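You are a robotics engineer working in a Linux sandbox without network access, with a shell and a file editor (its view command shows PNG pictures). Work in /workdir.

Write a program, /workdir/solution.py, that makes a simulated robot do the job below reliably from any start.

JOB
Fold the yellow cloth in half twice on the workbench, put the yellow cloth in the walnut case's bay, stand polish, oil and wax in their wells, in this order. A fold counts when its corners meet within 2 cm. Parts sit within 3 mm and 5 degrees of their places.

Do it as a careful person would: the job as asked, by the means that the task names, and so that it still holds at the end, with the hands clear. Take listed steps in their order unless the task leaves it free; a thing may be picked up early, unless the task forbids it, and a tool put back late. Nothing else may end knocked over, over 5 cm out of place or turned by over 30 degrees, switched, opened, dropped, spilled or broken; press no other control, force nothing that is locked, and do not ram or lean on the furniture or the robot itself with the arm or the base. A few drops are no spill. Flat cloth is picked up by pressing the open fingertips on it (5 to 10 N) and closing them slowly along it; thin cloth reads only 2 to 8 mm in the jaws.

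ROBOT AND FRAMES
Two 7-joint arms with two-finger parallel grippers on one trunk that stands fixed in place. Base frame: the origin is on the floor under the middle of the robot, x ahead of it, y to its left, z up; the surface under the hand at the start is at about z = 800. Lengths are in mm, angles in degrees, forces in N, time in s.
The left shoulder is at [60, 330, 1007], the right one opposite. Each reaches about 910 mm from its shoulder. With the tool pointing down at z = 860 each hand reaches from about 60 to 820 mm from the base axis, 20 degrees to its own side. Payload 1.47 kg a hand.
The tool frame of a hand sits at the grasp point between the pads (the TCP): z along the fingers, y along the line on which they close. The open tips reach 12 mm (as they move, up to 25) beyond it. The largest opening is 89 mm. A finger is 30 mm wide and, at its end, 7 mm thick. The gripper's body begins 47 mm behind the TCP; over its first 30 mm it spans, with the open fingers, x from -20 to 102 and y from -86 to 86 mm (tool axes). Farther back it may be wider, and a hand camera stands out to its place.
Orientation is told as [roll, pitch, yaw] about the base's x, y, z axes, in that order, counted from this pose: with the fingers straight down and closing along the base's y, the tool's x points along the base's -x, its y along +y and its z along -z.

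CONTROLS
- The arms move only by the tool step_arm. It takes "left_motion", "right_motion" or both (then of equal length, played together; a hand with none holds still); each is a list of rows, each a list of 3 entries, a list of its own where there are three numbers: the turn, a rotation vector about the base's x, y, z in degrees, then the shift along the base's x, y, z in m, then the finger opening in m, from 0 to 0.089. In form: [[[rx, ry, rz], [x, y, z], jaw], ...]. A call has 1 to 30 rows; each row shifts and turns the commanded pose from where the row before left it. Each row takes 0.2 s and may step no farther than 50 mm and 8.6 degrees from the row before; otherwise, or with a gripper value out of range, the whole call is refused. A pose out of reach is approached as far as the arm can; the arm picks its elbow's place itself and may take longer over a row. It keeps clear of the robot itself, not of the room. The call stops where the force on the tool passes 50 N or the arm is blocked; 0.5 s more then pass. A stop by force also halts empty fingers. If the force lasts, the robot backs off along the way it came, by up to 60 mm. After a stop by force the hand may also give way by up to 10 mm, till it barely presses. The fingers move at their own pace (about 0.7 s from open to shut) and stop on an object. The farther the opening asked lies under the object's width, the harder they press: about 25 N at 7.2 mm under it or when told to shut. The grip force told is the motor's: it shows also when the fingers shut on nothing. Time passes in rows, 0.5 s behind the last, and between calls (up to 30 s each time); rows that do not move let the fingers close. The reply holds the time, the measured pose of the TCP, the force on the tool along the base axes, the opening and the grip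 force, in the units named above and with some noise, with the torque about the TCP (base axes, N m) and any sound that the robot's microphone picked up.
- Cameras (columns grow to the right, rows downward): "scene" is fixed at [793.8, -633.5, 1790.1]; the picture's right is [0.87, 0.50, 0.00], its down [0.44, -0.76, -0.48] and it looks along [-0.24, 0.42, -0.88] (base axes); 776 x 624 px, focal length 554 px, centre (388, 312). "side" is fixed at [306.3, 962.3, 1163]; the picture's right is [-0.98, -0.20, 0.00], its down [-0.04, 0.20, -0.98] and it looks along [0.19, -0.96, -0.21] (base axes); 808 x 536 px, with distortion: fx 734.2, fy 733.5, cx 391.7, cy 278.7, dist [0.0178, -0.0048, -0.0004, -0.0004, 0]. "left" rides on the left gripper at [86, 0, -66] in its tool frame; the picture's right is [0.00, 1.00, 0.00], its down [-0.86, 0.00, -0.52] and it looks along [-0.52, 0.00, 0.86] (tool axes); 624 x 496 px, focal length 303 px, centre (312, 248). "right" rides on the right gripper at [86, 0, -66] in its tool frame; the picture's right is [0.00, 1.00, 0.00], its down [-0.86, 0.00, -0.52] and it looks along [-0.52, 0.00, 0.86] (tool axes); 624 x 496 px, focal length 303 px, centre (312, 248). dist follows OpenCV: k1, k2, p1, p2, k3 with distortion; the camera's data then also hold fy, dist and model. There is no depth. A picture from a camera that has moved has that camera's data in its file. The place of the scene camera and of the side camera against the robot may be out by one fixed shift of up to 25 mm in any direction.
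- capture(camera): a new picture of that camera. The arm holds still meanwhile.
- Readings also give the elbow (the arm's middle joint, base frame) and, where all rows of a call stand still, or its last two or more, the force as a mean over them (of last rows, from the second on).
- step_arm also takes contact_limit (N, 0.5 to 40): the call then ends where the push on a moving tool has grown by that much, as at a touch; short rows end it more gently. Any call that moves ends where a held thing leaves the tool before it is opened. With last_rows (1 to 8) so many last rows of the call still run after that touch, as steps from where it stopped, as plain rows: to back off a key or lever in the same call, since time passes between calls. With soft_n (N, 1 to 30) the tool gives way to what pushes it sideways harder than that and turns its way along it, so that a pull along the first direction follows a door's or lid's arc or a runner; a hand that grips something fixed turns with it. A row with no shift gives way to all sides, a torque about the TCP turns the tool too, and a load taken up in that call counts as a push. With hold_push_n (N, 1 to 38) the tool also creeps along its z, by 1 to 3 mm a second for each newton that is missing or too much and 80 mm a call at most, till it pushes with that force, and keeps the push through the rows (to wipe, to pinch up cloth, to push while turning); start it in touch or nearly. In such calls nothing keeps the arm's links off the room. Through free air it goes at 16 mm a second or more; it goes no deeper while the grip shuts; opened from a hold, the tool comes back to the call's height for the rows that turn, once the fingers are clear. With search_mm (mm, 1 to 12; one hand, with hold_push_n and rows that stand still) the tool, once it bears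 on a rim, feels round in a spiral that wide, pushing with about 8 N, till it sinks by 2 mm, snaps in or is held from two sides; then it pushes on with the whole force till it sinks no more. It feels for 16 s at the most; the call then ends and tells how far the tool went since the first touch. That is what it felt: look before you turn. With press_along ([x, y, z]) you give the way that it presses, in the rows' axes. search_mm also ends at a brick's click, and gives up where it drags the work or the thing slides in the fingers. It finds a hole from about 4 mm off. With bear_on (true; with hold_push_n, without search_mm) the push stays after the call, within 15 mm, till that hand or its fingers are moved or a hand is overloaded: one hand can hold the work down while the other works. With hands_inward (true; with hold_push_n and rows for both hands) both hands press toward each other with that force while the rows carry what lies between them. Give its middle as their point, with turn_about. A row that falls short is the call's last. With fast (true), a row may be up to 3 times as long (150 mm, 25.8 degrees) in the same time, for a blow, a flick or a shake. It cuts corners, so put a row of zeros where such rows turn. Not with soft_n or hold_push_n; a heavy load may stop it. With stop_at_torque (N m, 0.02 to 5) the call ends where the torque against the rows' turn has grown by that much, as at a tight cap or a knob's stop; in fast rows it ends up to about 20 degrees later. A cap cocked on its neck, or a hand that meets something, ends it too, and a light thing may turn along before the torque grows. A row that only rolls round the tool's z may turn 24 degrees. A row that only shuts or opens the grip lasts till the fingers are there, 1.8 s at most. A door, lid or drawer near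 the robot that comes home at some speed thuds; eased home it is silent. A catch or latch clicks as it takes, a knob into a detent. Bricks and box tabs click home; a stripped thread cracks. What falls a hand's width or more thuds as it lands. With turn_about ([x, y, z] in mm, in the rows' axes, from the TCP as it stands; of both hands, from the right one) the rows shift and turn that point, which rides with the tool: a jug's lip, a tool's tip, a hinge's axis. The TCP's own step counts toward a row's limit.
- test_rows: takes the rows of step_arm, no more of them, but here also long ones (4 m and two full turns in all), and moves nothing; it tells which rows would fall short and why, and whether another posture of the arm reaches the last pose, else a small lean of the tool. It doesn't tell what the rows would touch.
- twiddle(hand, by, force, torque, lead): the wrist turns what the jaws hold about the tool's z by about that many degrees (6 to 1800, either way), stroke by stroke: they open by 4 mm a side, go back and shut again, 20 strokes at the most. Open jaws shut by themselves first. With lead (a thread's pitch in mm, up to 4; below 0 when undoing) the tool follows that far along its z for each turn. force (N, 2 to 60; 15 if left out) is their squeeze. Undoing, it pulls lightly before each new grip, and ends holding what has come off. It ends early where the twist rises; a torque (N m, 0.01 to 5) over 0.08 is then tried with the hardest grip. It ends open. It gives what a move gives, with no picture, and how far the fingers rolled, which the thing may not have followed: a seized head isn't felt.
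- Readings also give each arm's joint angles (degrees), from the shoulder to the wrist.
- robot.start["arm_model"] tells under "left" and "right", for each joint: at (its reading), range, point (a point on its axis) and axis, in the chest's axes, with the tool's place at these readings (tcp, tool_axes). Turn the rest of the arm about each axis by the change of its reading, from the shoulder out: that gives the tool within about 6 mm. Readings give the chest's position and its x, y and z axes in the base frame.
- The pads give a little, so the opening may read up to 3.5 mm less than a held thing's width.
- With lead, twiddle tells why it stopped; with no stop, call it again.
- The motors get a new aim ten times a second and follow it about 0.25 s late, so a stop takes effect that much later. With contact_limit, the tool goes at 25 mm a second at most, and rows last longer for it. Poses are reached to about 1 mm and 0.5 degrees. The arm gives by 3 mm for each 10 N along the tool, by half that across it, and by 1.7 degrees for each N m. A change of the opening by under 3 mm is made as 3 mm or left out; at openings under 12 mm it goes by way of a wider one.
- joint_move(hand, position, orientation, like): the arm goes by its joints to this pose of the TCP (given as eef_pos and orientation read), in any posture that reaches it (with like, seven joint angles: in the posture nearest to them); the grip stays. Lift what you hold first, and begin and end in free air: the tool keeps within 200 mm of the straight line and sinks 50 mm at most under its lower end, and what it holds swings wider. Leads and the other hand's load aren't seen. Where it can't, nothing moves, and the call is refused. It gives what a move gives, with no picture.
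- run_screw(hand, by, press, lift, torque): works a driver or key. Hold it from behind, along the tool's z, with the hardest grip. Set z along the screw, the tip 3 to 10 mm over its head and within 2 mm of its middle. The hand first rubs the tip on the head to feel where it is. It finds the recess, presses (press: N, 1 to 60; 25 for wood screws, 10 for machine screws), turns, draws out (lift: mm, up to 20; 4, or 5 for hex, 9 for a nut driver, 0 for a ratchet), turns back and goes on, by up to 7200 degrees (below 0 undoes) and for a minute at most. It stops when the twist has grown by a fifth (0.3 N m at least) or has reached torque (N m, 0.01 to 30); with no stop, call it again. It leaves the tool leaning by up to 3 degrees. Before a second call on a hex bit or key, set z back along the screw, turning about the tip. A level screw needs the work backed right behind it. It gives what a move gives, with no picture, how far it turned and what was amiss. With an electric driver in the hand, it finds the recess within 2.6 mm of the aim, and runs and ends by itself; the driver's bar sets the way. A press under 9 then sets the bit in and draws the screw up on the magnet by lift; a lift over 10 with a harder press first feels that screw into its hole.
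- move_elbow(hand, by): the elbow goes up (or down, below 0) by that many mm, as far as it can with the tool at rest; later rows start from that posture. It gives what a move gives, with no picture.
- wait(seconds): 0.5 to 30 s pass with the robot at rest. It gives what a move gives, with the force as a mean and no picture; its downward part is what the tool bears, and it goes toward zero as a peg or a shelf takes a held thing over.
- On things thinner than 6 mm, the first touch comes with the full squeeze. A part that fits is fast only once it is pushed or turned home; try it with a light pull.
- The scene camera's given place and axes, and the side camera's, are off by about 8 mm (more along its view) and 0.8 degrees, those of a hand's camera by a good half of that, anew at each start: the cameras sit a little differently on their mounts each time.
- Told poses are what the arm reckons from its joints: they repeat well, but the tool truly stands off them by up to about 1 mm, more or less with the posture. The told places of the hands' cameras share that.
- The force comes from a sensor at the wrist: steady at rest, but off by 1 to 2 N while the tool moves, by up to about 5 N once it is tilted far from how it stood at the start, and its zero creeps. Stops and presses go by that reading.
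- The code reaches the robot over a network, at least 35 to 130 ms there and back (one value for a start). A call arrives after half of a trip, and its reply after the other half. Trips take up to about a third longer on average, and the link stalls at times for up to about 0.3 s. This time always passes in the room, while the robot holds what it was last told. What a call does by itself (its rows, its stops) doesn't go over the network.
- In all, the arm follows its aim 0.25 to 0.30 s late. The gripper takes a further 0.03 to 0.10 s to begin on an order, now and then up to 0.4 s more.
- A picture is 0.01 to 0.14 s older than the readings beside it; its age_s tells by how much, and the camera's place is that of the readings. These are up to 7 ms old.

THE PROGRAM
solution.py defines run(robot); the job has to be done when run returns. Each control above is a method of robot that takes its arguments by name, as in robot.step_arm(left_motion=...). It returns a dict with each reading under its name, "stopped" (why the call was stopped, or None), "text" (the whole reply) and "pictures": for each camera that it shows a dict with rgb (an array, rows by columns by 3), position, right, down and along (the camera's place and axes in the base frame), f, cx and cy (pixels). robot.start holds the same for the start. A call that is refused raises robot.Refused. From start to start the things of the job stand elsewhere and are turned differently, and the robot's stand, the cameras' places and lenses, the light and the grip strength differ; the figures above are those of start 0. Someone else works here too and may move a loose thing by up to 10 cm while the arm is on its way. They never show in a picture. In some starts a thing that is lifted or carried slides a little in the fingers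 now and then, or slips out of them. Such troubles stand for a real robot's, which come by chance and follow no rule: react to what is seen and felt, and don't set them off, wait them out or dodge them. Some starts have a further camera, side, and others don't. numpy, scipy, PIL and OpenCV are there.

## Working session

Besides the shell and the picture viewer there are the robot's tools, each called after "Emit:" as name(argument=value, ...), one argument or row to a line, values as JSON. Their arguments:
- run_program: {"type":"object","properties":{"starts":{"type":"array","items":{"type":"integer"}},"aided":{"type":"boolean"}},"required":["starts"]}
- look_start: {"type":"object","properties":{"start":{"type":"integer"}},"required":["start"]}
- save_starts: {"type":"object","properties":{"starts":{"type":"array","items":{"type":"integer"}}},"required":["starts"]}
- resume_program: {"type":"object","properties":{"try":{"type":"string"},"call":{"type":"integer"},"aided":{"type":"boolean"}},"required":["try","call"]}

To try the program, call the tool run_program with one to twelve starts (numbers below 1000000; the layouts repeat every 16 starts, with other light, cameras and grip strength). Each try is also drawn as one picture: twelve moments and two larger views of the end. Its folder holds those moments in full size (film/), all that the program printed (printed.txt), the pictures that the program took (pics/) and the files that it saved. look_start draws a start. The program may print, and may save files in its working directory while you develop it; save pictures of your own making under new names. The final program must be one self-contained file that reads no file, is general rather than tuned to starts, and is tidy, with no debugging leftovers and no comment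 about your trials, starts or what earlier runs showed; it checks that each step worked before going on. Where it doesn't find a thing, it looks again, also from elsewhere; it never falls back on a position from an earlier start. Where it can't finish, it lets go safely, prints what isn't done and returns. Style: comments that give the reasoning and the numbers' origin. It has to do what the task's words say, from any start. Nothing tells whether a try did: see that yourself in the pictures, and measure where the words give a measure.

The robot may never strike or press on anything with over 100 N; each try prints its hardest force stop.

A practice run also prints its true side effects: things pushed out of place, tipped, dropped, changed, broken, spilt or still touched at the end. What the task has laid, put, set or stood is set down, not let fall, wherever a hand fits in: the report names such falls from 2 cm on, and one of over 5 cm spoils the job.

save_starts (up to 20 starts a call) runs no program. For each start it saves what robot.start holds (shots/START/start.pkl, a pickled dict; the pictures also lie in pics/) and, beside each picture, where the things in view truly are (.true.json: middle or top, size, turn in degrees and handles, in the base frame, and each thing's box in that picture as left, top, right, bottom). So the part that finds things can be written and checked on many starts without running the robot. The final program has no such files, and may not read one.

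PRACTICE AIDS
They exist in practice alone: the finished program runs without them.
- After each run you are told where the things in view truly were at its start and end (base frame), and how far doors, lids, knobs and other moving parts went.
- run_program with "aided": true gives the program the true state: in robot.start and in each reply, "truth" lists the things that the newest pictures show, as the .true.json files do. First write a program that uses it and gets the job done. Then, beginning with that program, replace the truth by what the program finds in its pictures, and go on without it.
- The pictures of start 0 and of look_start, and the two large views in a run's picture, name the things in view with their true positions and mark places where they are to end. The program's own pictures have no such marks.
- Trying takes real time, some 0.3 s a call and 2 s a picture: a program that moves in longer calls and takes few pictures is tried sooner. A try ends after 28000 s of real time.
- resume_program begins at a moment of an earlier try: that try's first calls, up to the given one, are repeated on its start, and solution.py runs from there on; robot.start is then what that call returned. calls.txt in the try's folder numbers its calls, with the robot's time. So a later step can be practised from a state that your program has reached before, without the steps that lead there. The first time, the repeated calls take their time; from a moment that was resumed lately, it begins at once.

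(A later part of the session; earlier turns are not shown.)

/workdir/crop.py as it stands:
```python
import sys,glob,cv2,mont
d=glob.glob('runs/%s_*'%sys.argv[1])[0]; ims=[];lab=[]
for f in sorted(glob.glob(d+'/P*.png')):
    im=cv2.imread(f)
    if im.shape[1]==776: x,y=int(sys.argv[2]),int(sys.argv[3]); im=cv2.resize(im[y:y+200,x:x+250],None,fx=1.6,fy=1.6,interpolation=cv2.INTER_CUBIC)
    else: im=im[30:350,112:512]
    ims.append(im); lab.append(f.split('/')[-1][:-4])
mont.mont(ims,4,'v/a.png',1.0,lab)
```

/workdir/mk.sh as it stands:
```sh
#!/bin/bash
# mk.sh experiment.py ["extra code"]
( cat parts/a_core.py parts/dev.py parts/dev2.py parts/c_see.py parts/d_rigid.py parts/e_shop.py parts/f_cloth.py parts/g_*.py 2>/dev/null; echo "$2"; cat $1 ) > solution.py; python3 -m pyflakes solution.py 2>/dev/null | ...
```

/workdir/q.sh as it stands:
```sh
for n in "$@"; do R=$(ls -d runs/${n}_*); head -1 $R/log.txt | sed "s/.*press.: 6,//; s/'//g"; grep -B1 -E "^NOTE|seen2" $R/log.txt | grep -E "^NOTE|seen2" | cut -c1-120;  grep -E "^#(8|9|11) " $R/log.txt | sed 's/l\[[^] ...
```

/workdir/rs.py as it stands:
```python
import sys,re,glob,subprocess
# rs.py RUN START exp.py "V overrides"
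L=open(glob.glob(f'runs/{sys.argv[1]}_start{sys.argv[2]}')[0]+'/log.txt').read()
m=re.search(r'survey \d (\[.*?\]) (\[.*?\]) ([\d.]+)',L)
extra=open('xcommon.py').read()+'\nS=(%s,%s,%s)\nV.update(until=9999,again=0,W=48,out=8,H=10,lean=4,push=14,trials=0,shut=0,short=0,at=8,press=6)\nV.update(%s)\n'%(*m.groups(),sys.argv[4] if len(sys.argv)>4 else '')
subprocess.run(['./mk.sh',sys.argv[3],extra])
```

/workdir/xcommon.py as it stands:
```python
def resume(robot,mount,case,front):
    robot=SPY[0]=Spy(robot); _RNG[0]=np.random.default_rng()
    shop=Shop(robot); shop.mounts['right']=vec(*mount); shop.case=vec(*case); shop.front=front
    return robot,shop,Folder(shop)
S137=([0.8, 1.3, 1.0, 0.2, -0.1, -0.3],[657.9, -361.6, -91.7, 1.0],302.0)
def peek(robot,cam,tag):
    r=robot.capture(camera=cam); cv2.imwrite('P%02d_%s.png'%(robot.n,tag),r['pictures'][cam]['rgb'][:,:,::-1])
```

View /workdir/v/a.png

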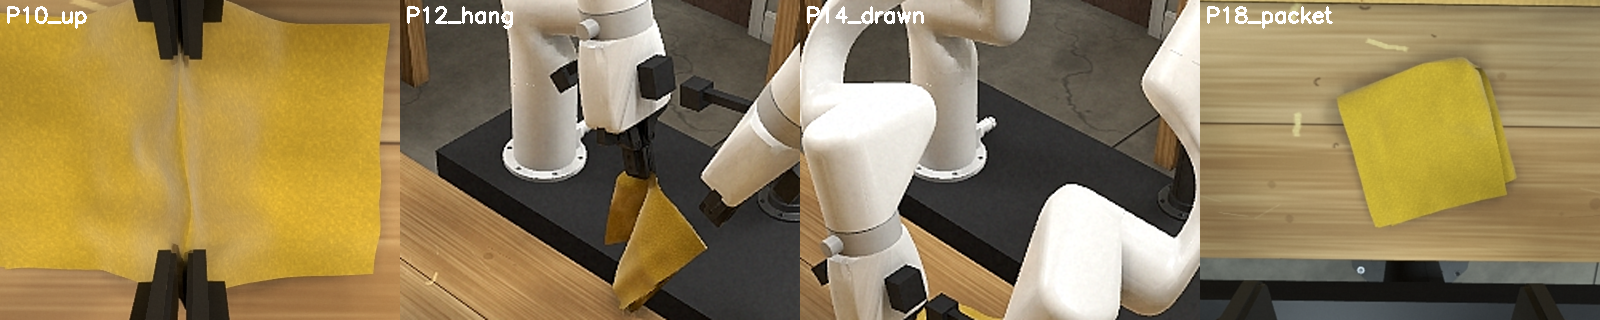

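```bash
cd /workdir && python3 rs.py 050 194 x9.py "lc=25,lo=15,out=11,ri=8,jw=32,h=2,inset=3,push=8,th=0,H=10,run=225,jl=3"
```

```text
(no output)
```

Emit:
resume_program(
  try="050_start194",
  call=70,
  aided=true,
)

```text
start 194: the program ran to its end; ended at 191 s after 18 calls; force stops 0; side effects: none; picture: runs/054_start194/film.png
truly, at the start (base frame, mm): yellow cloth middle [652.0, 329.0, 820.0], its own corners [[688.0, 338.0, 801.0], [626.0, 420.0, 801.0], [705.0, 352.0, 801.0], [667.0, 214.0, 805.0]], 21% lying open; workbench top [510.0, 20.0, 802.0], turned -90.0 degrees; walnut case's bay top [622.0, -185.0, 812.0], turned -91.0 degrees; walnut case middle [621.0, -225.0, 818.0], turned -91.0 degrees; guitar polish bottle middle [691.0, -420.0, 854.0], turned -87.0 degrees; fretboard oil bottle middle [616.0, -419.0, 846.0], turned -84.0 degrees; fret wax tin middle [541.0, -418.0, 822.0], turned -91.0 degrees; drill chuck middle [700.0, -750.0, 1132.0], turned to -0.2 degrees (shut 0.0, open 360.0); plywood board middle [678.0, -751.0, 977.0], turned -91.0 degrees; drill quill middle [700.0, -750.0, 1240.0], slid to 48.6 (shut 0.0, open 60.0); grip mat middle [685.0, -765.0, 972.0], its own corners [[552.0, -560.0, 972.0], [552.0, -961.0, 972.0], [760.0, -974.0, 972.0], [850.0, -560.0, 972.0]], 100% lying open; drill press table middle [695.0, -757.0, 954.0], slid to 0.0 (shut 0.0, open 40.0)
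truly, at the end (base frame, mm): yellow cloth middle [372.0, -11.0, 808.0], its own corners [[316.0, 100.0, 801.0], [297.0, -138.0, 818.0], [255.0, -34.0, 801.0], [319.0, 85.0, 801.0]], 36% lying open; workbench top [510.0, 20.0, 802.0], turned -90.0 degrees; walnut case's bay top [622.0, -185.0, 812.0], turned -91.0 degrees; walnut case middle [621.0, -225.0, 818.0], turned -91.0 degrees; guitar polish bottle middle [691.0, -420.0, 854.0], turned -87.0 degrees; fretboard oil bottle middle [616.0, -419.0, 846.0], turned -84.0 degrees; fret wax tin middle [541.0, -418.0, 822.0], turned -91.0 degrees; vise jaw middle [258.0, 630.0, 858.0], slid to 80.0 (shut 0.0, open 90.0); vise handle middle [171.0, 630.0, 840.0], turned to 7200.0 degrees (shut 0.0, open 8100.0)
truly, parts that move: drill chuck turns from 0 (shut) to 360 (open) degrees: -0.2 at the start, -0.2 to -0.2 on the way, -0.2 at the end; drill quill slides from 0 (shut) to 60 (open) mm: 48.6 at the start, 48.6 to 48.6 on the way, 48.6 at the end; drill press table slides from 0 (shut) to 40 (open) mm: 0 at the start, 0 to 0 on the way, 0 at the end; vise jaw slides from 0 (shut) to 90 (open) mm: 80 at the start, 80 to 80 on the way, 80 at the end; vise handle turns from 0 (shut) to 8100 (open) degrees: 7200 at the start, 7200 to 7200 on the way, 7200 at the end
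```

```bash
cd /workdir && ./q.sh 054; python3 crop.py 054 300 130
```

```text
 lc: 25, lo: 15, ri: 8, jw: 32, h: 2, inset: 3, th: 0, run: 225, jl: 3}
NOTE up G264 [[-7, -111, 2], [8, -132, 1], [4, 132, 1], [-5, 112, 1]]
NOTE hang G163 [[-15, 60, 23], [-31, -95, -28], [56, -22, 1], [-11, 58, 25]]
NOTE drawn G233 [[18, 94, 1], [1, -138, 20], [-41, -37, 1], [21, 81, 1]]
seen2 [152, 230, 221, 156] [32, 50, 40, 46] [0, 13, 72, 5] -9
NOTE packet G239 [[19, 97, 1], [0, -141, 18], [-42, -37, 1], [22, 82, 1]]
#8 t=176.8(11s)  F[-0.7, 0.0, 7.9] w2.3 g2|  F[-0.5, 0.5, 8.8] w2.0 g28| 
#9 t=178.2(8s)  F[-0.3, 0.1, 0.4] w2.3 g1|  F[0.7, 0.1, 0.3] w2.0 g28| 
#11 t=182.3(21s)  F[-0.3, 0.1, -0.1] w2.3 g1|  F[-0.4, 0.3, -1.5] w2.0 g28| 
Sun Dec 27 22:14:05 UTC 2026
```

View /workdir/v/a.png

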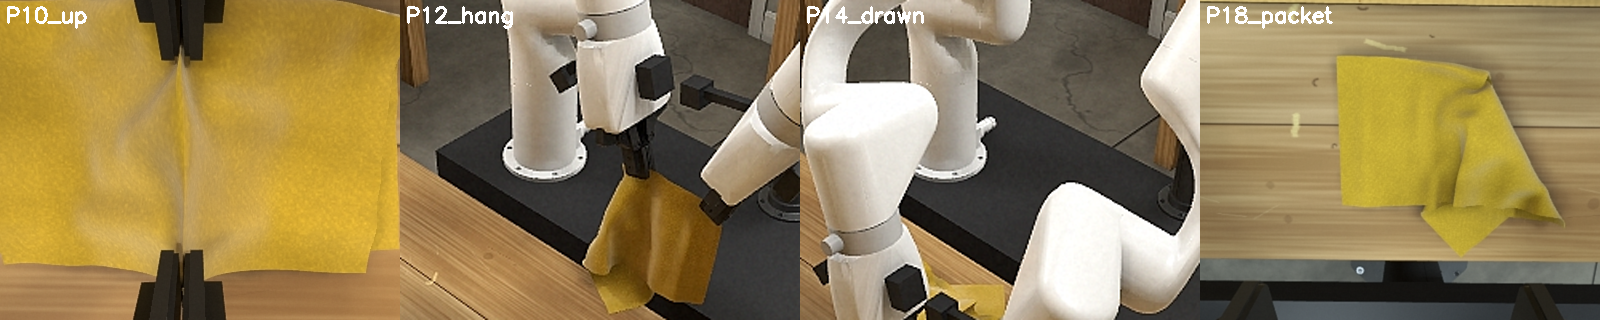

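```bash
cd /workdir && grep -hE "^#(4|5|6|7) " runs/05[234]*/log.txt | cut -c1-75; python3 rs.py 050 194 x9.py "lc=25,lo=15,out=11,ri=8,jw=32,h=0.8,inset=3,push=8,th=0,H=10,run=225,jl=3.5"
```

```text
#4 t=170.7(12s) l[307.9, 3.8, 828.6] [0, 25, -179] F[-0.6, -1.3, 2.5] w32.0
#5 t=171.7(4s) l[307.9, 4.5, 836.2] [0, 25, -179] F[-0.5, 0.1, -0.2] w32.4 
#6 t=173.5(7s) l[321.1, 4.6, 830.8] [0, 25, -179] F[-0.5, 0.0, 0.0] w32.0 g
#7 t=175.1(8s) l[322.9, 3.5, 829.8] [0, 25, -179] F[-0.4, -0.6, 5.4] w32.4 
#4 t=170.6(11s) l[308.2, 4.2, 828.6] [0, 25, -179] F[-1.0, 1.3, 3.7] w31.6 
#5 t=171.6(4s) l[308.1, 4.2, 836.2] [0, 25, -179] F[-0.6, -0.1, 0.0] w31.6 
#6 t=173.4(7s) l[321.9, 5.4, 830.8] [0, 25, -179] F[-0.3, -0.2, 0.2] w31.6 
#7 t=175.1(9s) l[324.4, 3.9, 829.7] [0, 25, -179] F[-0.8, 0.5, 6.3] w31.6 g
#4 t=170.6(10s) l[308.0, 4.0, 828.6] [0, 25, -179] F[-0.3, -0.5, 2.6] w31.2
#5 t=171.6(3s) l[307.7, 4.4, 836.0] [0, 25, -179] F[-0.5, 0.1, 0.1] w31.6 g
#6 t=173.4(8s) l[322.8, 5.0, 831.1] [0, 25, -179] F[-0.2, -0.1, 0.3] w31.6 
#7 t=175.0(7s) l[324.9, 3.7, 830.2] [0, 25, -179] F[-0.5, -0.1, 5.9] w31.6 
```

Emit:
resume_program(
  try="050_start194",
  call=70,
  aided=true,
)

```text
start 194: the program ran to its end; ended at 192 s after 18 calls; force stops 0; side effects: none; picture: runs/055_start194/film.png
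truly, at the start (base frame, mm): yellow cloth middle [652.0, 329.0, 820.0], its own corners [[688.0, 338.0, 801.0], [626.0, 420.0, 801.0], [705.0, 352.0, 801.0], [667.0, 214.0, 805.0]], 21% lying open; workbench top [510.0, 20.0, 802.0], turned -90.0 degrees; walnut case's bay top [622.0, -185.0, 812.0], turned -91.0 degrees; walnut case middle [621.0, -225.0, 818.0], turned -91.0 degrees; guitar polish bottle middle [691.0, -420.0, 854.0], turned -87.0 degrees; fretboard oil bottle middle [616.0, -419.0, 846.0], turned -84.0 degrees; fret wax tin middle [541.0, -418.0, 822.0], turned -91.0 degrees; drill chuck middle [700.0, -750.0, 1132.0], turned to -0.2 degrees (shut 0.0, open 360.0); plywood board middle [678.0, -751.0, 977.0], turned -91.0 degrees; drill quill middle [700.0, -750.0, 1240.0], slid to 48.6 (shut 0.0, open 60.0); grip mat middle [685.0, -765.0, 972.0], its own corners [[552.0, -560.0, 972.0], [552.0, -961.0, 972.0], [760.0, -974.0, 972.0], [850.0, -560.0, 972.0]], 100% lying open; drill press table middle [695.0, -757.0, 954.0], slid to 0.0 (shut 0.0, open 40.0)
truly, at the end (base frame, mm): yellow cloth middle [379.0, 7.0, 804.0], its own corners [[293.0, 64.0, 802.0], [286.0, 51.0, 803.0], [288.0, 43.0, 802.0], [294.0, 35.0, 801.0]], 27% lying open; workbench top [510.0, 20.0, 802.0], turned -90.0 degrees; walnut case's bay top [622.0, -185.0, 812.0], turned -91.0 degrees; walnut case middle [621.0, -225.0, 818.0], turned -91.0 degrees; guitar polish bottle middle [691.0, -420.0, 854.0], turned -87.0 degrees; fretboard oil bottle middle [616.0, -419.0, 846.0], turned -84.0 degrees; fret wax tin middle [541.0, -418.0, 822.0], turned -91.0 degrees; vise jaw middle [258.0, 630.0, 858.0], slid to 80.0 (shut 0.0, open 90.0); vise handle middle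 [171.0, 630.0, 840.0], turned to 7200.0 degrees (shut 0.0, open 8100.0)
truly, parts that move: drill chuck turns from 0 (shut) to 360 (open) degrees: -0.2 at the start, -0.2 to -0.2 on the way, -0.2 at the end; drill quill slides from 0 (shut) to 60 (open) mm: 48.6 at the start, 48.6 to 48.6 on the way, 48.6 at the end; drill press table slides from 0 (shut) to 40 (open) mm: 0 at the start, 0 to 0 on the way, 0 at the end; vise jaw slides from 0 (shut) to 90 (open) mm: 80 at the start, 80 to 80 on the way, 80 at the end; vise handle turns from 0 (shut) to 8100 (open) degrees: 7200 at the start, 7200 to 7200 on the way, 7200 at the end
```

```bash
cd /workdir && ./q.sh 055; grep -hE "^#(4|5|6|7) " runs/055*/log.txt | cut -c1-75; python3 crop.py 055 300 130
```

```text
 lc: 25, lo: 15, ri: 8, jw: 32, h: 0.8, inset: 3, th: 0, run: 225, jl: 3.5}
NOTE up G234 [[-2, -110, 2], [3, -116, 1], [1, 118, 1], [-1, 110, 1]]
NOTE hang G35 [[-4, 18, 8], [-6, -12, -9], [-2, -14, -9], [12, 8, 7]]
NOTE drawn G28 [[4, 15, 3], [-4, 2, 3], [-2, -4, 2], [2, -13, 1]]
seen2 [140, 154, 162, 140] [8, 0, 2, 9] [15, 9, 10, 13] 12
NOTE packet G29 [[3, 16, 2], [-4, 3, 3], [-2, -5, 2], [4, -13, 1]]
#8 t=176.8(11s)  F[-2.3, 1.8, 10.1] w3.2 g1|  F[-0.1, 0.3, 8.2] w2.3 g28| 
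#9 t=178.2(8s)  F[-0.4, 0.0, 0.3] w2.9 g0|  F[0.7, -0.2, 0.6] w2.3 g28| 
#11 t=182.3(30s)  F[-0.3, -0.3, -0.1] w2.9 g0|  F[0.0, 0.2, -1.0] w2.0 g28| 
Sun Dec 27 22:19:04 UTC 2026
#4 t=170.6(12s) l[308.0, 4.0, 828.6] [0, 25, -179] F[-0.3, -0.5, 2.6] w31.2
#5 t=171.6(5s) l[307.7, 4.4, 836.0] [0, 25, -179] F[-0.5, 0.1, 0.1] w31.6 g
#6 t=173.4(8s) l[322.3, 4.7, 830.0] [0, 25, -179] F[-0.9, -0.3, 0.4] w31.6 
#7 t=175.0(8s) l[324.7, 3.3, 829.2] [0, 25, -179] F[-2.5, 0.9, 9.4] w31.6 g
```

View /workdir/v/a.png

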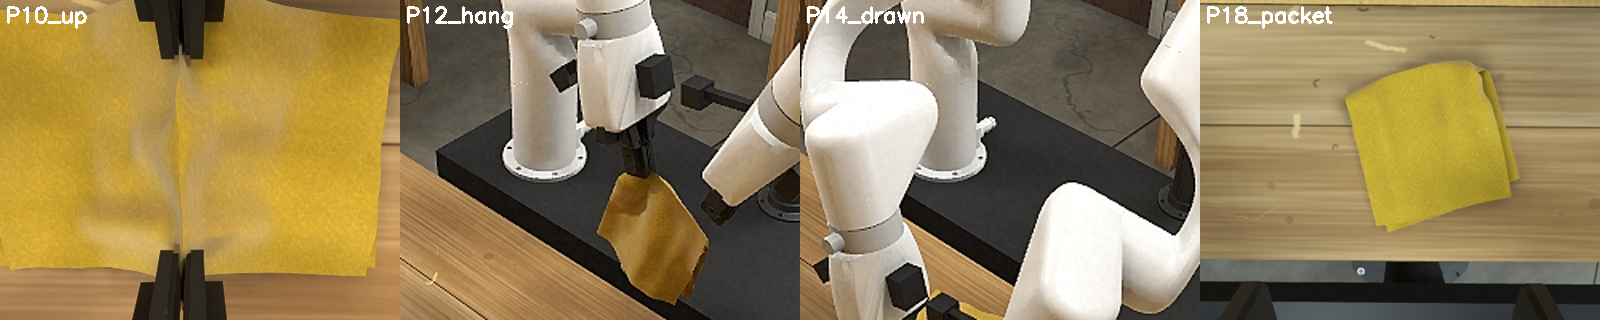

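```bash
cd /workdir && ls && wc -l parts/*.py && cat parts/f_cloth.py
```

```text
an1.py
an10.py
an11.py
an2.py
an3.py
an4.py
an5.py
an6.py
an7.py
an8.py
an9.py
crop.py
e1.py
e10.py
e11.py
e12.py
e13.py
e2.py
e3.py
e4.py
e5.py
e6.py
e7.py
e8.py
e9.py
ecommon.py
geo.py
lab.py
lib.py
log.txt
m1.py
mk.sh
mock.py
mont.py
old
parts
pics
pk.py
q.sh
rs.py
runs
seq.py
sh.sh
sh2.sh
shots
show.sh
solution.py
start0
t1.py
t10.py
t11.py
t12.py
t13.py
t2.py
t20.py
t21.py
t3.py
t4.py
t5.py
t6.py
t7.py
t8.py
t9.py
tr.py
v
x1.py
x2.py
x3.py
x4.py
x5.py
x6.py
x7.py
x8.py
x9.py
x9c.py
xcommon.py
  334 parts/a_core.py
  139 parts/c_see.py
  110 parts/d_rigid.py
   24 parts/dev.py
   23 parts/dev2.py
   83 parts/e_shop.py
  477 parts/f_cloth.py
  176 parts/g_parts.py
 1366 total


def outward_of(hand):
    return 1 if hand == "left" else -1


def span(side):
    return np.linalg.norm(side.end - side.start)


def corners_of(sides):
    """Each corner's place, and the direction in which it points."""
    return [(sides[k].start, unit(sides[k].outward + sides[k - 1].outward)) for k in range(4)]


def strain(spots):
    """By how many millimetres upright hands would have to overreach to get to these spots."""
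    return sum(max(stretch(hand, at(spot, REST), DOWN) - 630, 0) for hand, spot in spots.items())


class Folder:
    """Spreads the cloth, folds it twice and draws it into the bay."""
    HELD = 0.9          # a pleat of one layer reads 1.9 mm in the jaws, empty jaws about 0

    def __init__(self, shop):
        self.shop, self.arms = shop, shop.arms
        # The cloth is worked on left of the case, as near the robot's middle as there is room.
        self.edge = shop.case[1] + CASE[0] / 2
        self.spot = vec(shop.front + 180, max(self.edge + 215, 0))
        self.place = self.spot + vec(170, 200)
        self.held, self.missed = [], []     # where the hands last let go, and where they got no hold
        self.view = None                    # the newest picture of the cloth
        self.chance = np.random.default_rng(0)

    def outline(self, distance=480, z=BENCH + 3):
        """The cloth's whole outline, seen from above where it was last known to be."""
        looks, partial = [self.place] + [self.spot + vec(100, y) for y in (0, 300, -300)], None
        for _ in range(7):
            if not looks:
                break
            target = looks.pop(0)
            hand = "left" if target[1] > self.spot[1] + 120 else "right"
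            self.view = self.shop.look(hand, at(target, z), distance)
            found, whole = cloth_outline(self.view, target, z, self.shop.front)
            if found is not None:
                self.place = rectangle(found)[0]
                if whole or partial is not None and distance > 520:
                    shot(self.view, found, z)  #D
                    return evenly(found)
                looks.insert(0, self.place)
                partial = found
            distance = 520 if distance < 520 else 540
        raise Unfinished("the cloth was not found")

    def reach_down(self, plan):
        """Moves the hands that are named, and keeps the other one out of their way."""
        idle = {hand: [self.shop.aside(hand, self.spot[1] - 100)] for hand in HANDS if hand not in plan}
        return self.arms.travel({**plan, **idle})

    @staticmethod
    def above(hand, spot, yaw):
        """Where the TCP has to be for the fingertips to come down on a spot."""
        return spot - TIP * leaned(hand, at(spot, REST), euler(0, 0, yaw))[:2, 2]

    def pinch(self, spots, yaws, width, push=6):
        """Presses the open fingertips on the cloth and shuts them. Tells whether all hands hold it."""
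        arms = self.arms
        if not self.reach_down({hand: [dict(p=at(self.above(hand, spot, yaws[hand]), 890), roll=0, pitch=0,
                                            yaw=yaws[hand], jaw=width)] for hand, spot in spots.items()}):
            self.missed += spots.values()
            return False
        # Over the case the height is not known, so there the hands feel their way down.
        feel = any(on_case(spot, self.shop.case, CASE + width + 40) for spot in spots.values())
        arms.move({hand: [dict(z=836, pace=5 if feel else 28)] for hand in spots}, **(dict(contact_limit=5) if feel else {}))
        arms.move({hand: [dict(rows=6)] for hand in spots}, hold_push_n=push)
        arms.move({hand: [dict(jaw=0, rows=2)] for hand in spots}, hold_push_n=push)
        arms.move({hand: [dict(z=arms.position(hand)[2] + 16)] for hand in spots})
        empty = [spot for hand, spot in spots.items() if arms.width(hand) < self.HELD]
        if empty:
            self.missed += empty
            self.let_go(spots)
        return not empty

    def let_go(self, hands, jaw=36):
        self.arms.move({hand: [dict(jaw=jaw), dict(z=self.arms.aim[hand][2] + 75, pace=38)] for hand in hands})

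    def take_back(self, hands):
        """After a mishap on the way, lowers the cloth onto the bench wherever it is held."""
        log('TAKEBACK')  #D
        aim = self.arms.aim
        shift = vec(self.spot[0] - np.mean([aim[hand][0] for hand in hands]), 0)
        self.arms.travel({hand: [dict(z=1150), dict(p=at(aim[hand][:2] + shift, 1150)), dict(z=REST + 24, pace=30)]
                          for hand in hands})
        self.place = self.spot

    def swing(self, middle, z):
        """Brings both hands up to z, then side by side about `middle`. They keep their distance and
        turn with the line between them. Tells whether both arrive with the cloth; if not, it is put down."""
        left, right = (self.arms.aim[hand] for hand in HANDS)
        start, between = (left[:2] + right[:2]) / 2, left[:2] - right[:2]
        angle, half = wrap(90 - heading(between)), np.linalg.norm(between) / 2
        legs = 1 + int(abs(angle) / 15)
        arrived = self.arms.travel({hand: [dict(z=z, pace=40)] + [
            dict(p=at(start + (middle - start) * t + outward_of(hand) * half * direction(heading(between) + angle * t), z),
                 yaw=self.arms.aim[hand][5] + angle * t, pace=40) for t in np.arange(1, legs + 1) / legs]
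            for hand in HANDS}, laden=True)
        if arrived and min(map(self.arms.width, HANDS)) > self.HELD:
            return True
        self.take_back(HANDS)
        self.let_go(HANDS)
        return False

    def sweep(self, hands, toward, way):
        """Takes the hands through (distance along `toward`, height of the fingertips) pairs."""
        arms = self.arms
        arrived = arms.travel({hand: [dict(rows=2)] + [dict(p=at(arms.aim[hand][:2] + toward * s, REST + h), pace=28)
                                                       for s, h in way] for hand in hands})
        if not arrived and max(arms.position(hand)[2] for hand in hands) > REST + 40:
            self.take_back(hands)
        self.held, self.missed = [arms.aim[hand][:2].copy() for hand in hands], []

    def lay(self, hands, toward, length, run, height=8):
        """Lays down what hangs `length` long from the fingertips while the hands go `run` along
        `toward`. The hem is drawn along as it touches, so that it trails and is not tucked under."""
        self.sweep(hands, toward, ((0.6 * (run - length) + 15, length - 20), (run - 35, height + 22), (run, height)))

    def draw_on(self, hands, length, run, height=8):
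        """Lowers what hangs `length` long from the fingertips in front of the bench, and draws it
        `run` far on over the edge. The edge combs out corners that are turned under."""
        high = length - 70
        self.sweep(hands, vec(1, 0), ((0, high), (high + GAP, max(0.2 * high + 12, height)), (run, height)))

    def smooth(self, corners, floor=BENCH):
        """Strokes shut fingertips out toward corners, given as {hand: (place, outward)}, and presses these flat."""
        arms, plan = self.arms, {}
        for hand, (place, outward) in corners.items():
            yaw = arms.yaw_for(hand, place, 0, period=1, prefer=180 + 90 * outward_of(hand))
            end = self.above(hand, place - outward * 14, yaw)
            plan[hand] = [dict(p=at(end - outward * 60, 890), roll=0, pitch=0, yaw=yaw, jaw=0),
                          dict(z=floor + TIP + 9, pace=28), dict(p=at(end, floor + TIP + 7), pace=14)]
        self.reach_down(plan)
        arms.move({hand: [dict(rows=5)] for hand in corners}, hold_push_n=3)
        arms.move({hand: [dict(z=890, pace=35)] for hand in corners})

    def smooth_all(self, corners):
        """Smooths the corners, two at a time where the hands have room."""
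        corners = sorted(corners, key=lambda corner: -corner[0][0])
        while corners:
            pair = sorted(corners[:2], key=lambda corner: -corner[0][1])
            if len(pair) == 2 and pair[0][0][1] - pair[1][0][1] > 230:
                self.smooth(dict(zip(HANDS, pair)))
                del corners[:2]
            else:
                corner = corners.pop(0)
                self.smooth({"left" if corner[0][1] > 120 else "right": corner})

    def doubt(self, place):
        return sum(np.linalg.norm(place - spot) < 60 for spot in self.missed)

    def trailed(self, place):
        """What hung lowest is most often a corner, and lies farthest from where the hands let go."""
        return min([250] + [np.linalg.norm(place - p) for p in self.held]) / 250

    def hang(self, tip):
        """Hangs the cloth from one tip and lays it down at full length: its own corners then jut out."""
        doubt = self.doubt(tip.place)
        spot = tip.place + tip.inward * (27 + 12 * doubt)
        yaw = self.arms.yaw_for("left", spot, heading(tip.inward) + 90 + 70 * doubt, prefer=150)
        if self.pinch({"left": spot}, {"left": yaw}, 44):
            toward = direction(80)
            self.arms.travel({"left": [dict(z=1050), dict(p=at(self.spot - toward * 235, 1225), yaw=170)]})
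            self.lay(["left"], toward, 370, 430)
            self.let_go(["left"])
            self.place = self.spot

    def abreast(self, spots):
        """The line between two spots, the yaws that pinch pleats along it, and whether the hands
        have room there. Side by side they need 120 mm, and 75 more for a camera that a wrist's
        stop keeps from pointing outward."""
        between = spots["left"] - spots["right"]
        line = 90 + wrap(heading(between) - 90)
        wanted = {"left": line + 180, "right": line}
        yaws = {hand: self.arms.yaw_for(hand, spots[hand], line, prefer=wanted[hand]) for hand in HANDS}
        return line, yaws, np.linalg.norm(between) > 120 + sum(75 for hand in HANDS if abs(yaws[hand] - wanted[hand]) > 90)

    def shake_out(self, spots, outward, is_hem):
        """Lifts the cloth by two spots near its rim, which lies `outward` of them, and lays it down."""
        arms = self.arms
        line, yaws, _ = self.abreast(spots)
        log('ROUND', is_hem, int(line))  #D
        if not self.pinch(spots, yaws, 36):
            return
        # The side that was lifted leads, so the cloth keeps its face and the tail is not turned over.
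        onward = outward @ direction(line - 90) > 0
        toward, length = vec(1 if onward else -1, 0), CLOTH - 30 if is_hem else 295
        back, height = 12, 24
        start = self.shop.front + (-GAP if onward else 425)
        run = GAP + length + 15 if onward else 330
        if not self.swing(vec(start, self.spot[1]), REST + length + 25):
            return
        if not is_hem:
            slack = (390 - arms.aim["left"][1] + arms.aim["right"][1]) / 2
            arms.move({hand: [dict(p=arms.aim[hand][:3] + vec(0, outward_of(hand) * slack, 0), pace=10)]
                       for hand in HANDS}, contact_limit=3)
            arms.move({hand: [dict(p=arms.aim[hand][:3] - vec(0, outward_of(hand) * 4, 0))] for hand in HANDS})
        log('LAY', toward[0])  #D
        if onward:
            self.draw_on(HANDS, length, run, height)
        else:
            self.lay(HANDS, toward, length, run, height)
        # The tail lands on a move backward, so that it trails too. Then the fingers open while they
        # press, the reverse of a pinch, and draw the pleat and the slack flat.
        arms.move({hand: [dict(p=at(arms.aim[hand][:2] - toward * back, 833), pace=8)] for hand in HANDS})
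        arms.move({hand: [dict(rows=5)] for hand in HANDS}, hold_push_n=4)
        arms.move({hand: [dict(p=arms.aim[hand][:3] + at(toward * 20, -1.5), jaw=40, rows=5),
                          dict(p=arms.aim[hand][:3] + at(toward * (back + 32), -1.5), pace=9)] for hand in HANDS}, hold_push_n=4)
        arms.move({hand: [dict(z=900, pace=38)] for hand in HANDS})
        self.place = self.spot

    def best_tips(self, rim, found, stale):
        """The two tips most likely to be neighbouring corners of the cloth: their score, the hands'
        spots, and which way the cloth ends. The longer nothing was gained, the more chance decides."""
        pairs = [(0.0, None, None)]
        for ends in itertools.combinations(sorted(found, key=lambda tip: -tip.place[1]), 2):
            # Deep in a square tip two corners may lie on one another; a pinch there takes the upper.
            spots = {hand: tip.place + tip.inward * (33 + 10 * self.doubt(tip.place) + stale * self.chance.uniform(0, 10))
                     for hand, tip in zip(HANDS, ends)}
            apart = np.linalg.norm(ends[0].place - ends[1].place)
            if apart > 420 or not self.abreast(spots)[2]:
                continue
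            off = min(bulge(rim, *ends), bulge(rim, *ends[::-1]))
            score = (sum(tip.square + 0.5 * self.trailed(tip.place) - 0.5 * self.doubt(tip.place) for tip in ends)
                     + 0.8 * np.exp(-((apart - 280) / 35) ** 2) - min(off, 90) / 150 - strain(spots) / 60
                     + (0.2 + 0.5 * stale) * self.chance.random())
            pairs.append((score, spots, sum(spots.values()) / 2 - rim.mean(0)))
        return max(pairs, key=lambda pair: pair[0])

    def best_hem(self, sides, stale):
        """Of a nearly open cloth, the hands' spots at the side to lift it by, and that side's outward.
        A flap drops open only where it hangs lowest, so this is a whole side across from the faults."""
        options = []
        for side, across in zip(sides, sides[2:] + sides[:2]):
            along = unit(side.end - side.start)
            ends = [side.end - along * 27, side.start + along * 27]
            near = side.outward[0] < -0.7
            spots = {hand: end - side.outward * (30 + 5 * self.doubt(end))
                     for hand, end in zip(HANDS, ends[::-1] if near else ends)}
            # A corner that stays bunched however often it hangs is taken in hand instead.
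            faults = (sum(across.blunt) - sum(side.blunt)) * (1 if stale < 3 else self.chance.uniform(-1.5, 1))
            score = (-abs(span(side) - CLOTH) / 15 - side.wobble / 8 + faults / 15
                     + sum(0.7 * self.trailed(end) - self.doubt(end) for end in ends) - 0.4 * near
                     - strain(spots) / 40 + (0.2 + 0.5 * stale) * self.chance.random())
            options.append((score, spots, side.outward))
        return max(options, key=lambda option: option[0])[1:]

    def spread(self):
        """Lifts, lays and smooths the cloth until it lies flat. Gives its four sides."""
        best, stale, smoothed = 0.0, 0, False
        for attempt in range(30):
            rim = self.outline()
            sides, share = four_sides(rim), area(rim) / CLOTH ** 2
            stale = 0 if share > best + 0.03 else min(stale + (not smoothed), 3)
            best = max(best, share)
            nearly_open = sides and share > 0.7 and min(map(span, sides)) > 190 and max(side.wobble for side in sides) < 22
            if sides: log('flat?', share, [int(span(s)) for s in sides], [int(s.wobble) for s in sides], [int(s.blunt[0]) for s in sides])  #D
            if nearly_open and share > 0.93:
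                short = CLOTH - min(map(span, sides))
                blunt = max(max(side.blunt[0], side.wobble) for side in sides)
                if max(short, blunt) < (10 + attempt / 3 if smoothed else 5.5):
                    # The cardboard begins 240 mm behind the front edge; no pinch takes across its step.
                    beyond = max(sides, key=lambda side: -side.outward[1])
                    beyond = (beyond.start[0] + beyond.end[0]) / 2 - self.shop.front - 185
                    if beyond < 20:
                        return sides
                    log('TUG', beyond)  #D
                    self.tug(sides, beyond)
                    continue
                if short < 24 and blunt < 35 and not smoothed:
                    log('SMOOTHING')  #D
                    self.smooth_all(corners_of(sides))
                    smoothed = True
                    continue
            smoothed = False
            if self.arms.now['time'] > V['until']: break  #D
            if nearly_open:
                self.shake_out(*self.best_hem(sides, stale), True)
                continue
            found = tips(rim)
            score, spots, outward = self.best_tips(rim, found, stale)
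            if score > (0.2 if self.held else 1.5):
                self.shake_out(spots, outward, False)
            else:
                middle = rim.mean(0)
                self.hang(max(found, key=lambda tip: tip.square + np.linalg.norm(tip.place - middle) / 200 + self.trailed(tip.place)
                              - 0.4 * self.doubt(tip.place) + self.chance.random() / 3))
        raise Unfinished("the cloth could not be spread")

    def tug(self, sides, by):
        """Presses on the two near corners and draws the flat cloth `by` mm toward the robot."""
        arms, near = self.arms, min(sides, key=lambda side: side.outward[0])
        inward = unit(near.end - near.start) * 25
        spots = dict(zip(HANDS, (near.start + inward, near.end - inward)))
        self.reach_down({hand: [dict(p=at(spot - near.outward * 25, 890), roll=0, pitch=0, jaw=0,
                                     yaw=180 + 90 * outward_of(hand)), dict(z=833, pace=28)] for hand, spot in spots.items()})
        arms.move({hand: [dict(rows=6)] for hand in HANDS}, hold_push_n=5)
        arms.move({hand: [dict(p=arms.aim[hand][:3] - vec(by, 0, 1.5), pace=9)] for hand in HANDS}, hold_push_n=5)
        arms.move({hand: [dict(z=890, pace=35)] for hand in HANDS})
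        self.place = self.place - vec(by, 0)

    def fold_once(self, sides):
        """Lifts the cloth by the middles of its left and right hem, so that both halves hang, and
        draws them onto the bench together. Tells whether that went as planned."""
        spots = {}
        for hand in HANDS:
            side = max(sides, key=lambda side: outward_of(hand) * side.outward[1])
            spots[hand] = (side.start + side.end) / 2 - side.outward * 18
        line = heading(spots["left"] - spots["right"])
        log('M1')  #D
        if not (self.pinch(spots, {"left": line + 180, "right": line}, 40)
                and self.swing(vec(self.shop.front - GAP, np.clip(self.edge + 90, 0, 40)), 985)):
            return False
        self.draw_on(HANDS, 130, GAP + 195)
        self.let_go(HANDS)
        self.place = np.mean(self.held, 0) - vec(60, 0)
        log('FOLD1')  #D
        return True

    def sides(self, distance, z=BENCH + 5):
        """The folded cloth's sides: the far one, then the left, the near and the right one."""
        sides = four_sides(self.outline(distance, z))
        if not sides:
            return None
        first = max(range(4), key=lambda k: sides[k].outward[0])
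        return sides[first:] + sides[:first]

    def strip(self):
        """The sides of the cloth if it lies neatly folded once. If it is folded askew it is opened."""
        sides = self.sides(400)
        tell('seen1', sides)  #D
        if not sides:
            return None
        misses = np.abs([span(side) - size for side, size in zip(sides, (CLOTH, CLOTH / 2) * 2)])
        if max(misses[::2]) < 11.5 and max(misses[1::2]) < 7.5 and max(sides[2].blunt + tuple(side.wobble for side in sides)) < 10:
            return sides
        log('REJECT')  #D
        if max(misses) < 35:
            near, inward = sides[2], unit(sides[2].end - sides[2].start) * 35
            spots = dict(zip(HANDS, (near.start + inward - near.outward * 38, near.end - inward - near.outward * 38)))
            self.shake_out(spots, -near.outward, True)
        return None

    def packet(self, z=BENCH + 5):
        """The sides of the cloth if it lies neatly folded twice."""
        sides = self.sides(320, z)
        tell('seen2', sides)  #D
        if not sides:
            return None
        misses = [span(side) - CLOTH / 2 for side in sides]
        if max(np.abs(misses)) > 13 or misses[1] + misses[2] > 13 or max(side.wobble for side in sides) > 10 or max(sides[2].blunt) > 11:
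            log('REJECT')  #D
            if z < 810 and max(np.abs(misses)) < 18: return sides  #D
            return None
        return sides

    def scoop(self, corner, outward):
        """Takes all layers at a corner with the right hand. A pinch would slide the upper ones over the
        lower, so one fingertip pins them while the other comes in along the bare bench and pushes
        them up. Tells whether the hand holds them."""
        arms, width, yaw = self.arms, 48, heading(outward) + 270
        # The hand leans just enough for the outer fingertip to reach the bench.
        axes = turn(at(left_of(outward) * 2.5, 0)) @ euler(0, 0, yaw)
        p = corner - outward * (width / 2 - 8) - 23 * axes[:2, 2]
        if not self.reach_down({"right": [dict(angles(axes, yaw), p=at(p, 890), jaw=width), dict(z=834, pace=28)]}):
            return False
        arms.move({"right": [dict(rows=9)]}, hold_push_n=14)
        # The hand moves on by half of what the jaws close, a row ahead of them as it is slower to follow.
        arms.move({"right": [dict(p=arms.aim["right"][:3] - at(outward * min(4 * (k + 1), width / 2 - 1.5), 0),
                                  jaw=max(width - 8 * k, 0)) for k in range(width // 8 + 2)]}, hold_push_n=14)
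        arms.move({"right": [dict(z=848, pace=12)]})
        return arms.width("right") > self.HELD

    def unroll(self, outward, floor):
        """Lets go of a scooped corner: one fingertip strokes it over, to where it belongs."""
        start = self.arms.aim["right"][:2].copy()
        self.arms.move({"right": [dict(z=floor + TIP + 6, pace=5)]}, contact_limit=6)
        self.arms.move({"right": [dict(p=at(start + outward * 9, floor + TIP + 6), jaw=22, rows=2),
                                  dict(p=at(start + outward * 16, floor + TIP + 24), pace=7),
                                  dict(p=at(start + outward * 50, floor + TIP + 24), pace=7), dict(z=900, pace=25)]})

    def fold_again(self, sides):
        """Lifts the folded cloth by the middles of its hems and its spine, and draws both halves
        onto the bench together. Tells whether that went as planned."""
        arms, case, plan = self.arms, self.shop.case, {}
        spine, hem = ((side.start + side.end) / 2 for side in sides[::2])
        along = unit(spine - hem)
        yaw = 180 + heading(along)
        redraw(inset=[2, 4.5], push=[19, 24])  #D
        log('M2', {'v_': '%g,%g' % (V['inset'], V['push'])})  #D
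        # Upright fingertips pinch up the top layer alone. Leaned, each digs one corner into the cloth's
        # edge and takes both. The two hands lean apart, as their bodies have no room otherwise.
        for hand, spot, lean in (("left", hem + along * V['inset'], 25), ("right", spine - along * 5, -15)):
            axes = turn(at(-left_of(along) * lean, 0)) @ euler(0, 0, yaw)
            p = at(spot, BENCH + 2) - (TIP - 2) * axes[:, 2] + np.sign(lean) * 15 * axes[:, 0]
            plan[hand] = [dict(angles(axes, yaw), p=p + UP * 60, jaw=32), dict(p=p - axes[:, 2] * 8, pace=25)]
        if not self.reach_down(plan):
            return False
        # The push is raised in steps: the hands creep the faster the more of it is missing.
        for push in (8, 15, V['push']):
            arms.move({hand: [dict(rows=4)] for hand in HANDS}, hold_push_n=push)
        arms.move({hand: [dict(jaw=0, rows=2)] for hand in HANDS}, hold_push_n=push)
        log('SHUT', [(arms.width(h), int(arms.now[h + '_grasp_force'])) for h in HANDS])  #D
        arms.move({hand: [dict(z=880, pace=15)] for hand in HANDS})
        log('UP', [(arms.width(h), int(arms.now[h + '_grasp_force'])) for h in HANDS])  #D
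        # The corner in the right hand is to land on the bay's diagonal, along which it is drawn in.
        bay = placed(BAY_MIDDLE, case)
        y = bay[1] + bay[0] - (self.shop.front + 215) + CLOTH / 4
        if not self.swing(vec(self.shop.front - GAP, np.clip(y, -90, 120)), 985):
            return False
        self.draw_on(HANDS, 130, GAP + 195, 12)
        self.let_go(HANDS)
        self.place = np.mean(self.held, 0) - vec(60, 0)
        log('FOLD2')  #D
        return True

    def stow(self):
        """Draws the folded cloth over the case's rim into the bay, by the corner where both folds
        meet. Tells whether it lies there, still folded; if not, it is taken out again."""
        arms = self.arms
        for _ in range(3):
            sides = self.packet()
            if not sides:
                return False
            self.shop.overview()
            corner, lead = corners_of(sides)[0]
            log('CARRY')  #D
            if self.scoop(corner, lead):
                break
            self.unroll(lead, BENCH)
        else:
            return False
        case, start = self.shop.case, arms.aim["right"][:2].copy()
        goal, last = placed(BAY_MIDDLE + 49, case), direction(case[2] + 45)
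        along = unit(goal - start)
        arms.travel({"right": [dict(z=846, roll=0, pitch=0), dict(p=at(start + along * 30, 868), pace=15),
                               dict(p=at(start + along * 120, 868), yaw=270 + heading(along), pace=18),
                               dict(p=at(goal - last * 40, 868), pace=18),
                               dict(p=at(goal, 862), yaw=270 + heading(last), pace=10)]})
        self.unroll(last, CASE_FLOOR)
        self.place = placed(BAY_MIDDLE, case)
        self.shop.overview()
        log('STOWED')  #D
        sides = self.packet(CASE_FLOOR + 6)
        if sides and on_case(np.array([side.start for side in sides]), self.shop.case, BAY + 6, BAY_MIDDLE).all():
            if arms.now['time'] > V['again']: return True  #D
        self.take_out()
        return False

    def take_out(self):
        """Lifts the cloth off the case by its middle and lays it on the bench."""
        for _ in range(3):
            spot = self.outline(400, CASE_FLOOR).mean(0)
            if not on_case(spot, self.shop.case, CASE + 120):
                return
            log('TAKEOUT')  #D
            if self.pinch({"right": spot}, {"right": 180}, 60):
                start = vec(self.spot[0] - 40, self.spot[1] - 150)
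                self.arms.travel({"right": [dict(z=1150, pace=30), dict(p=at(start, 1150))]})
                self.lay(["right"], vec(0, 1), 250, 280)
                self.let_go(["right"])
                self.place = self.spot

    def fold_and_stow(self):
        for _ in range(10):
            sides = self.fold_once(self.spread()) and self.strip()
            if sides and self.fold_again(sides) and self.stow():
                return
        raise Unfinished("the cloth does not lie folded in the bay")
```

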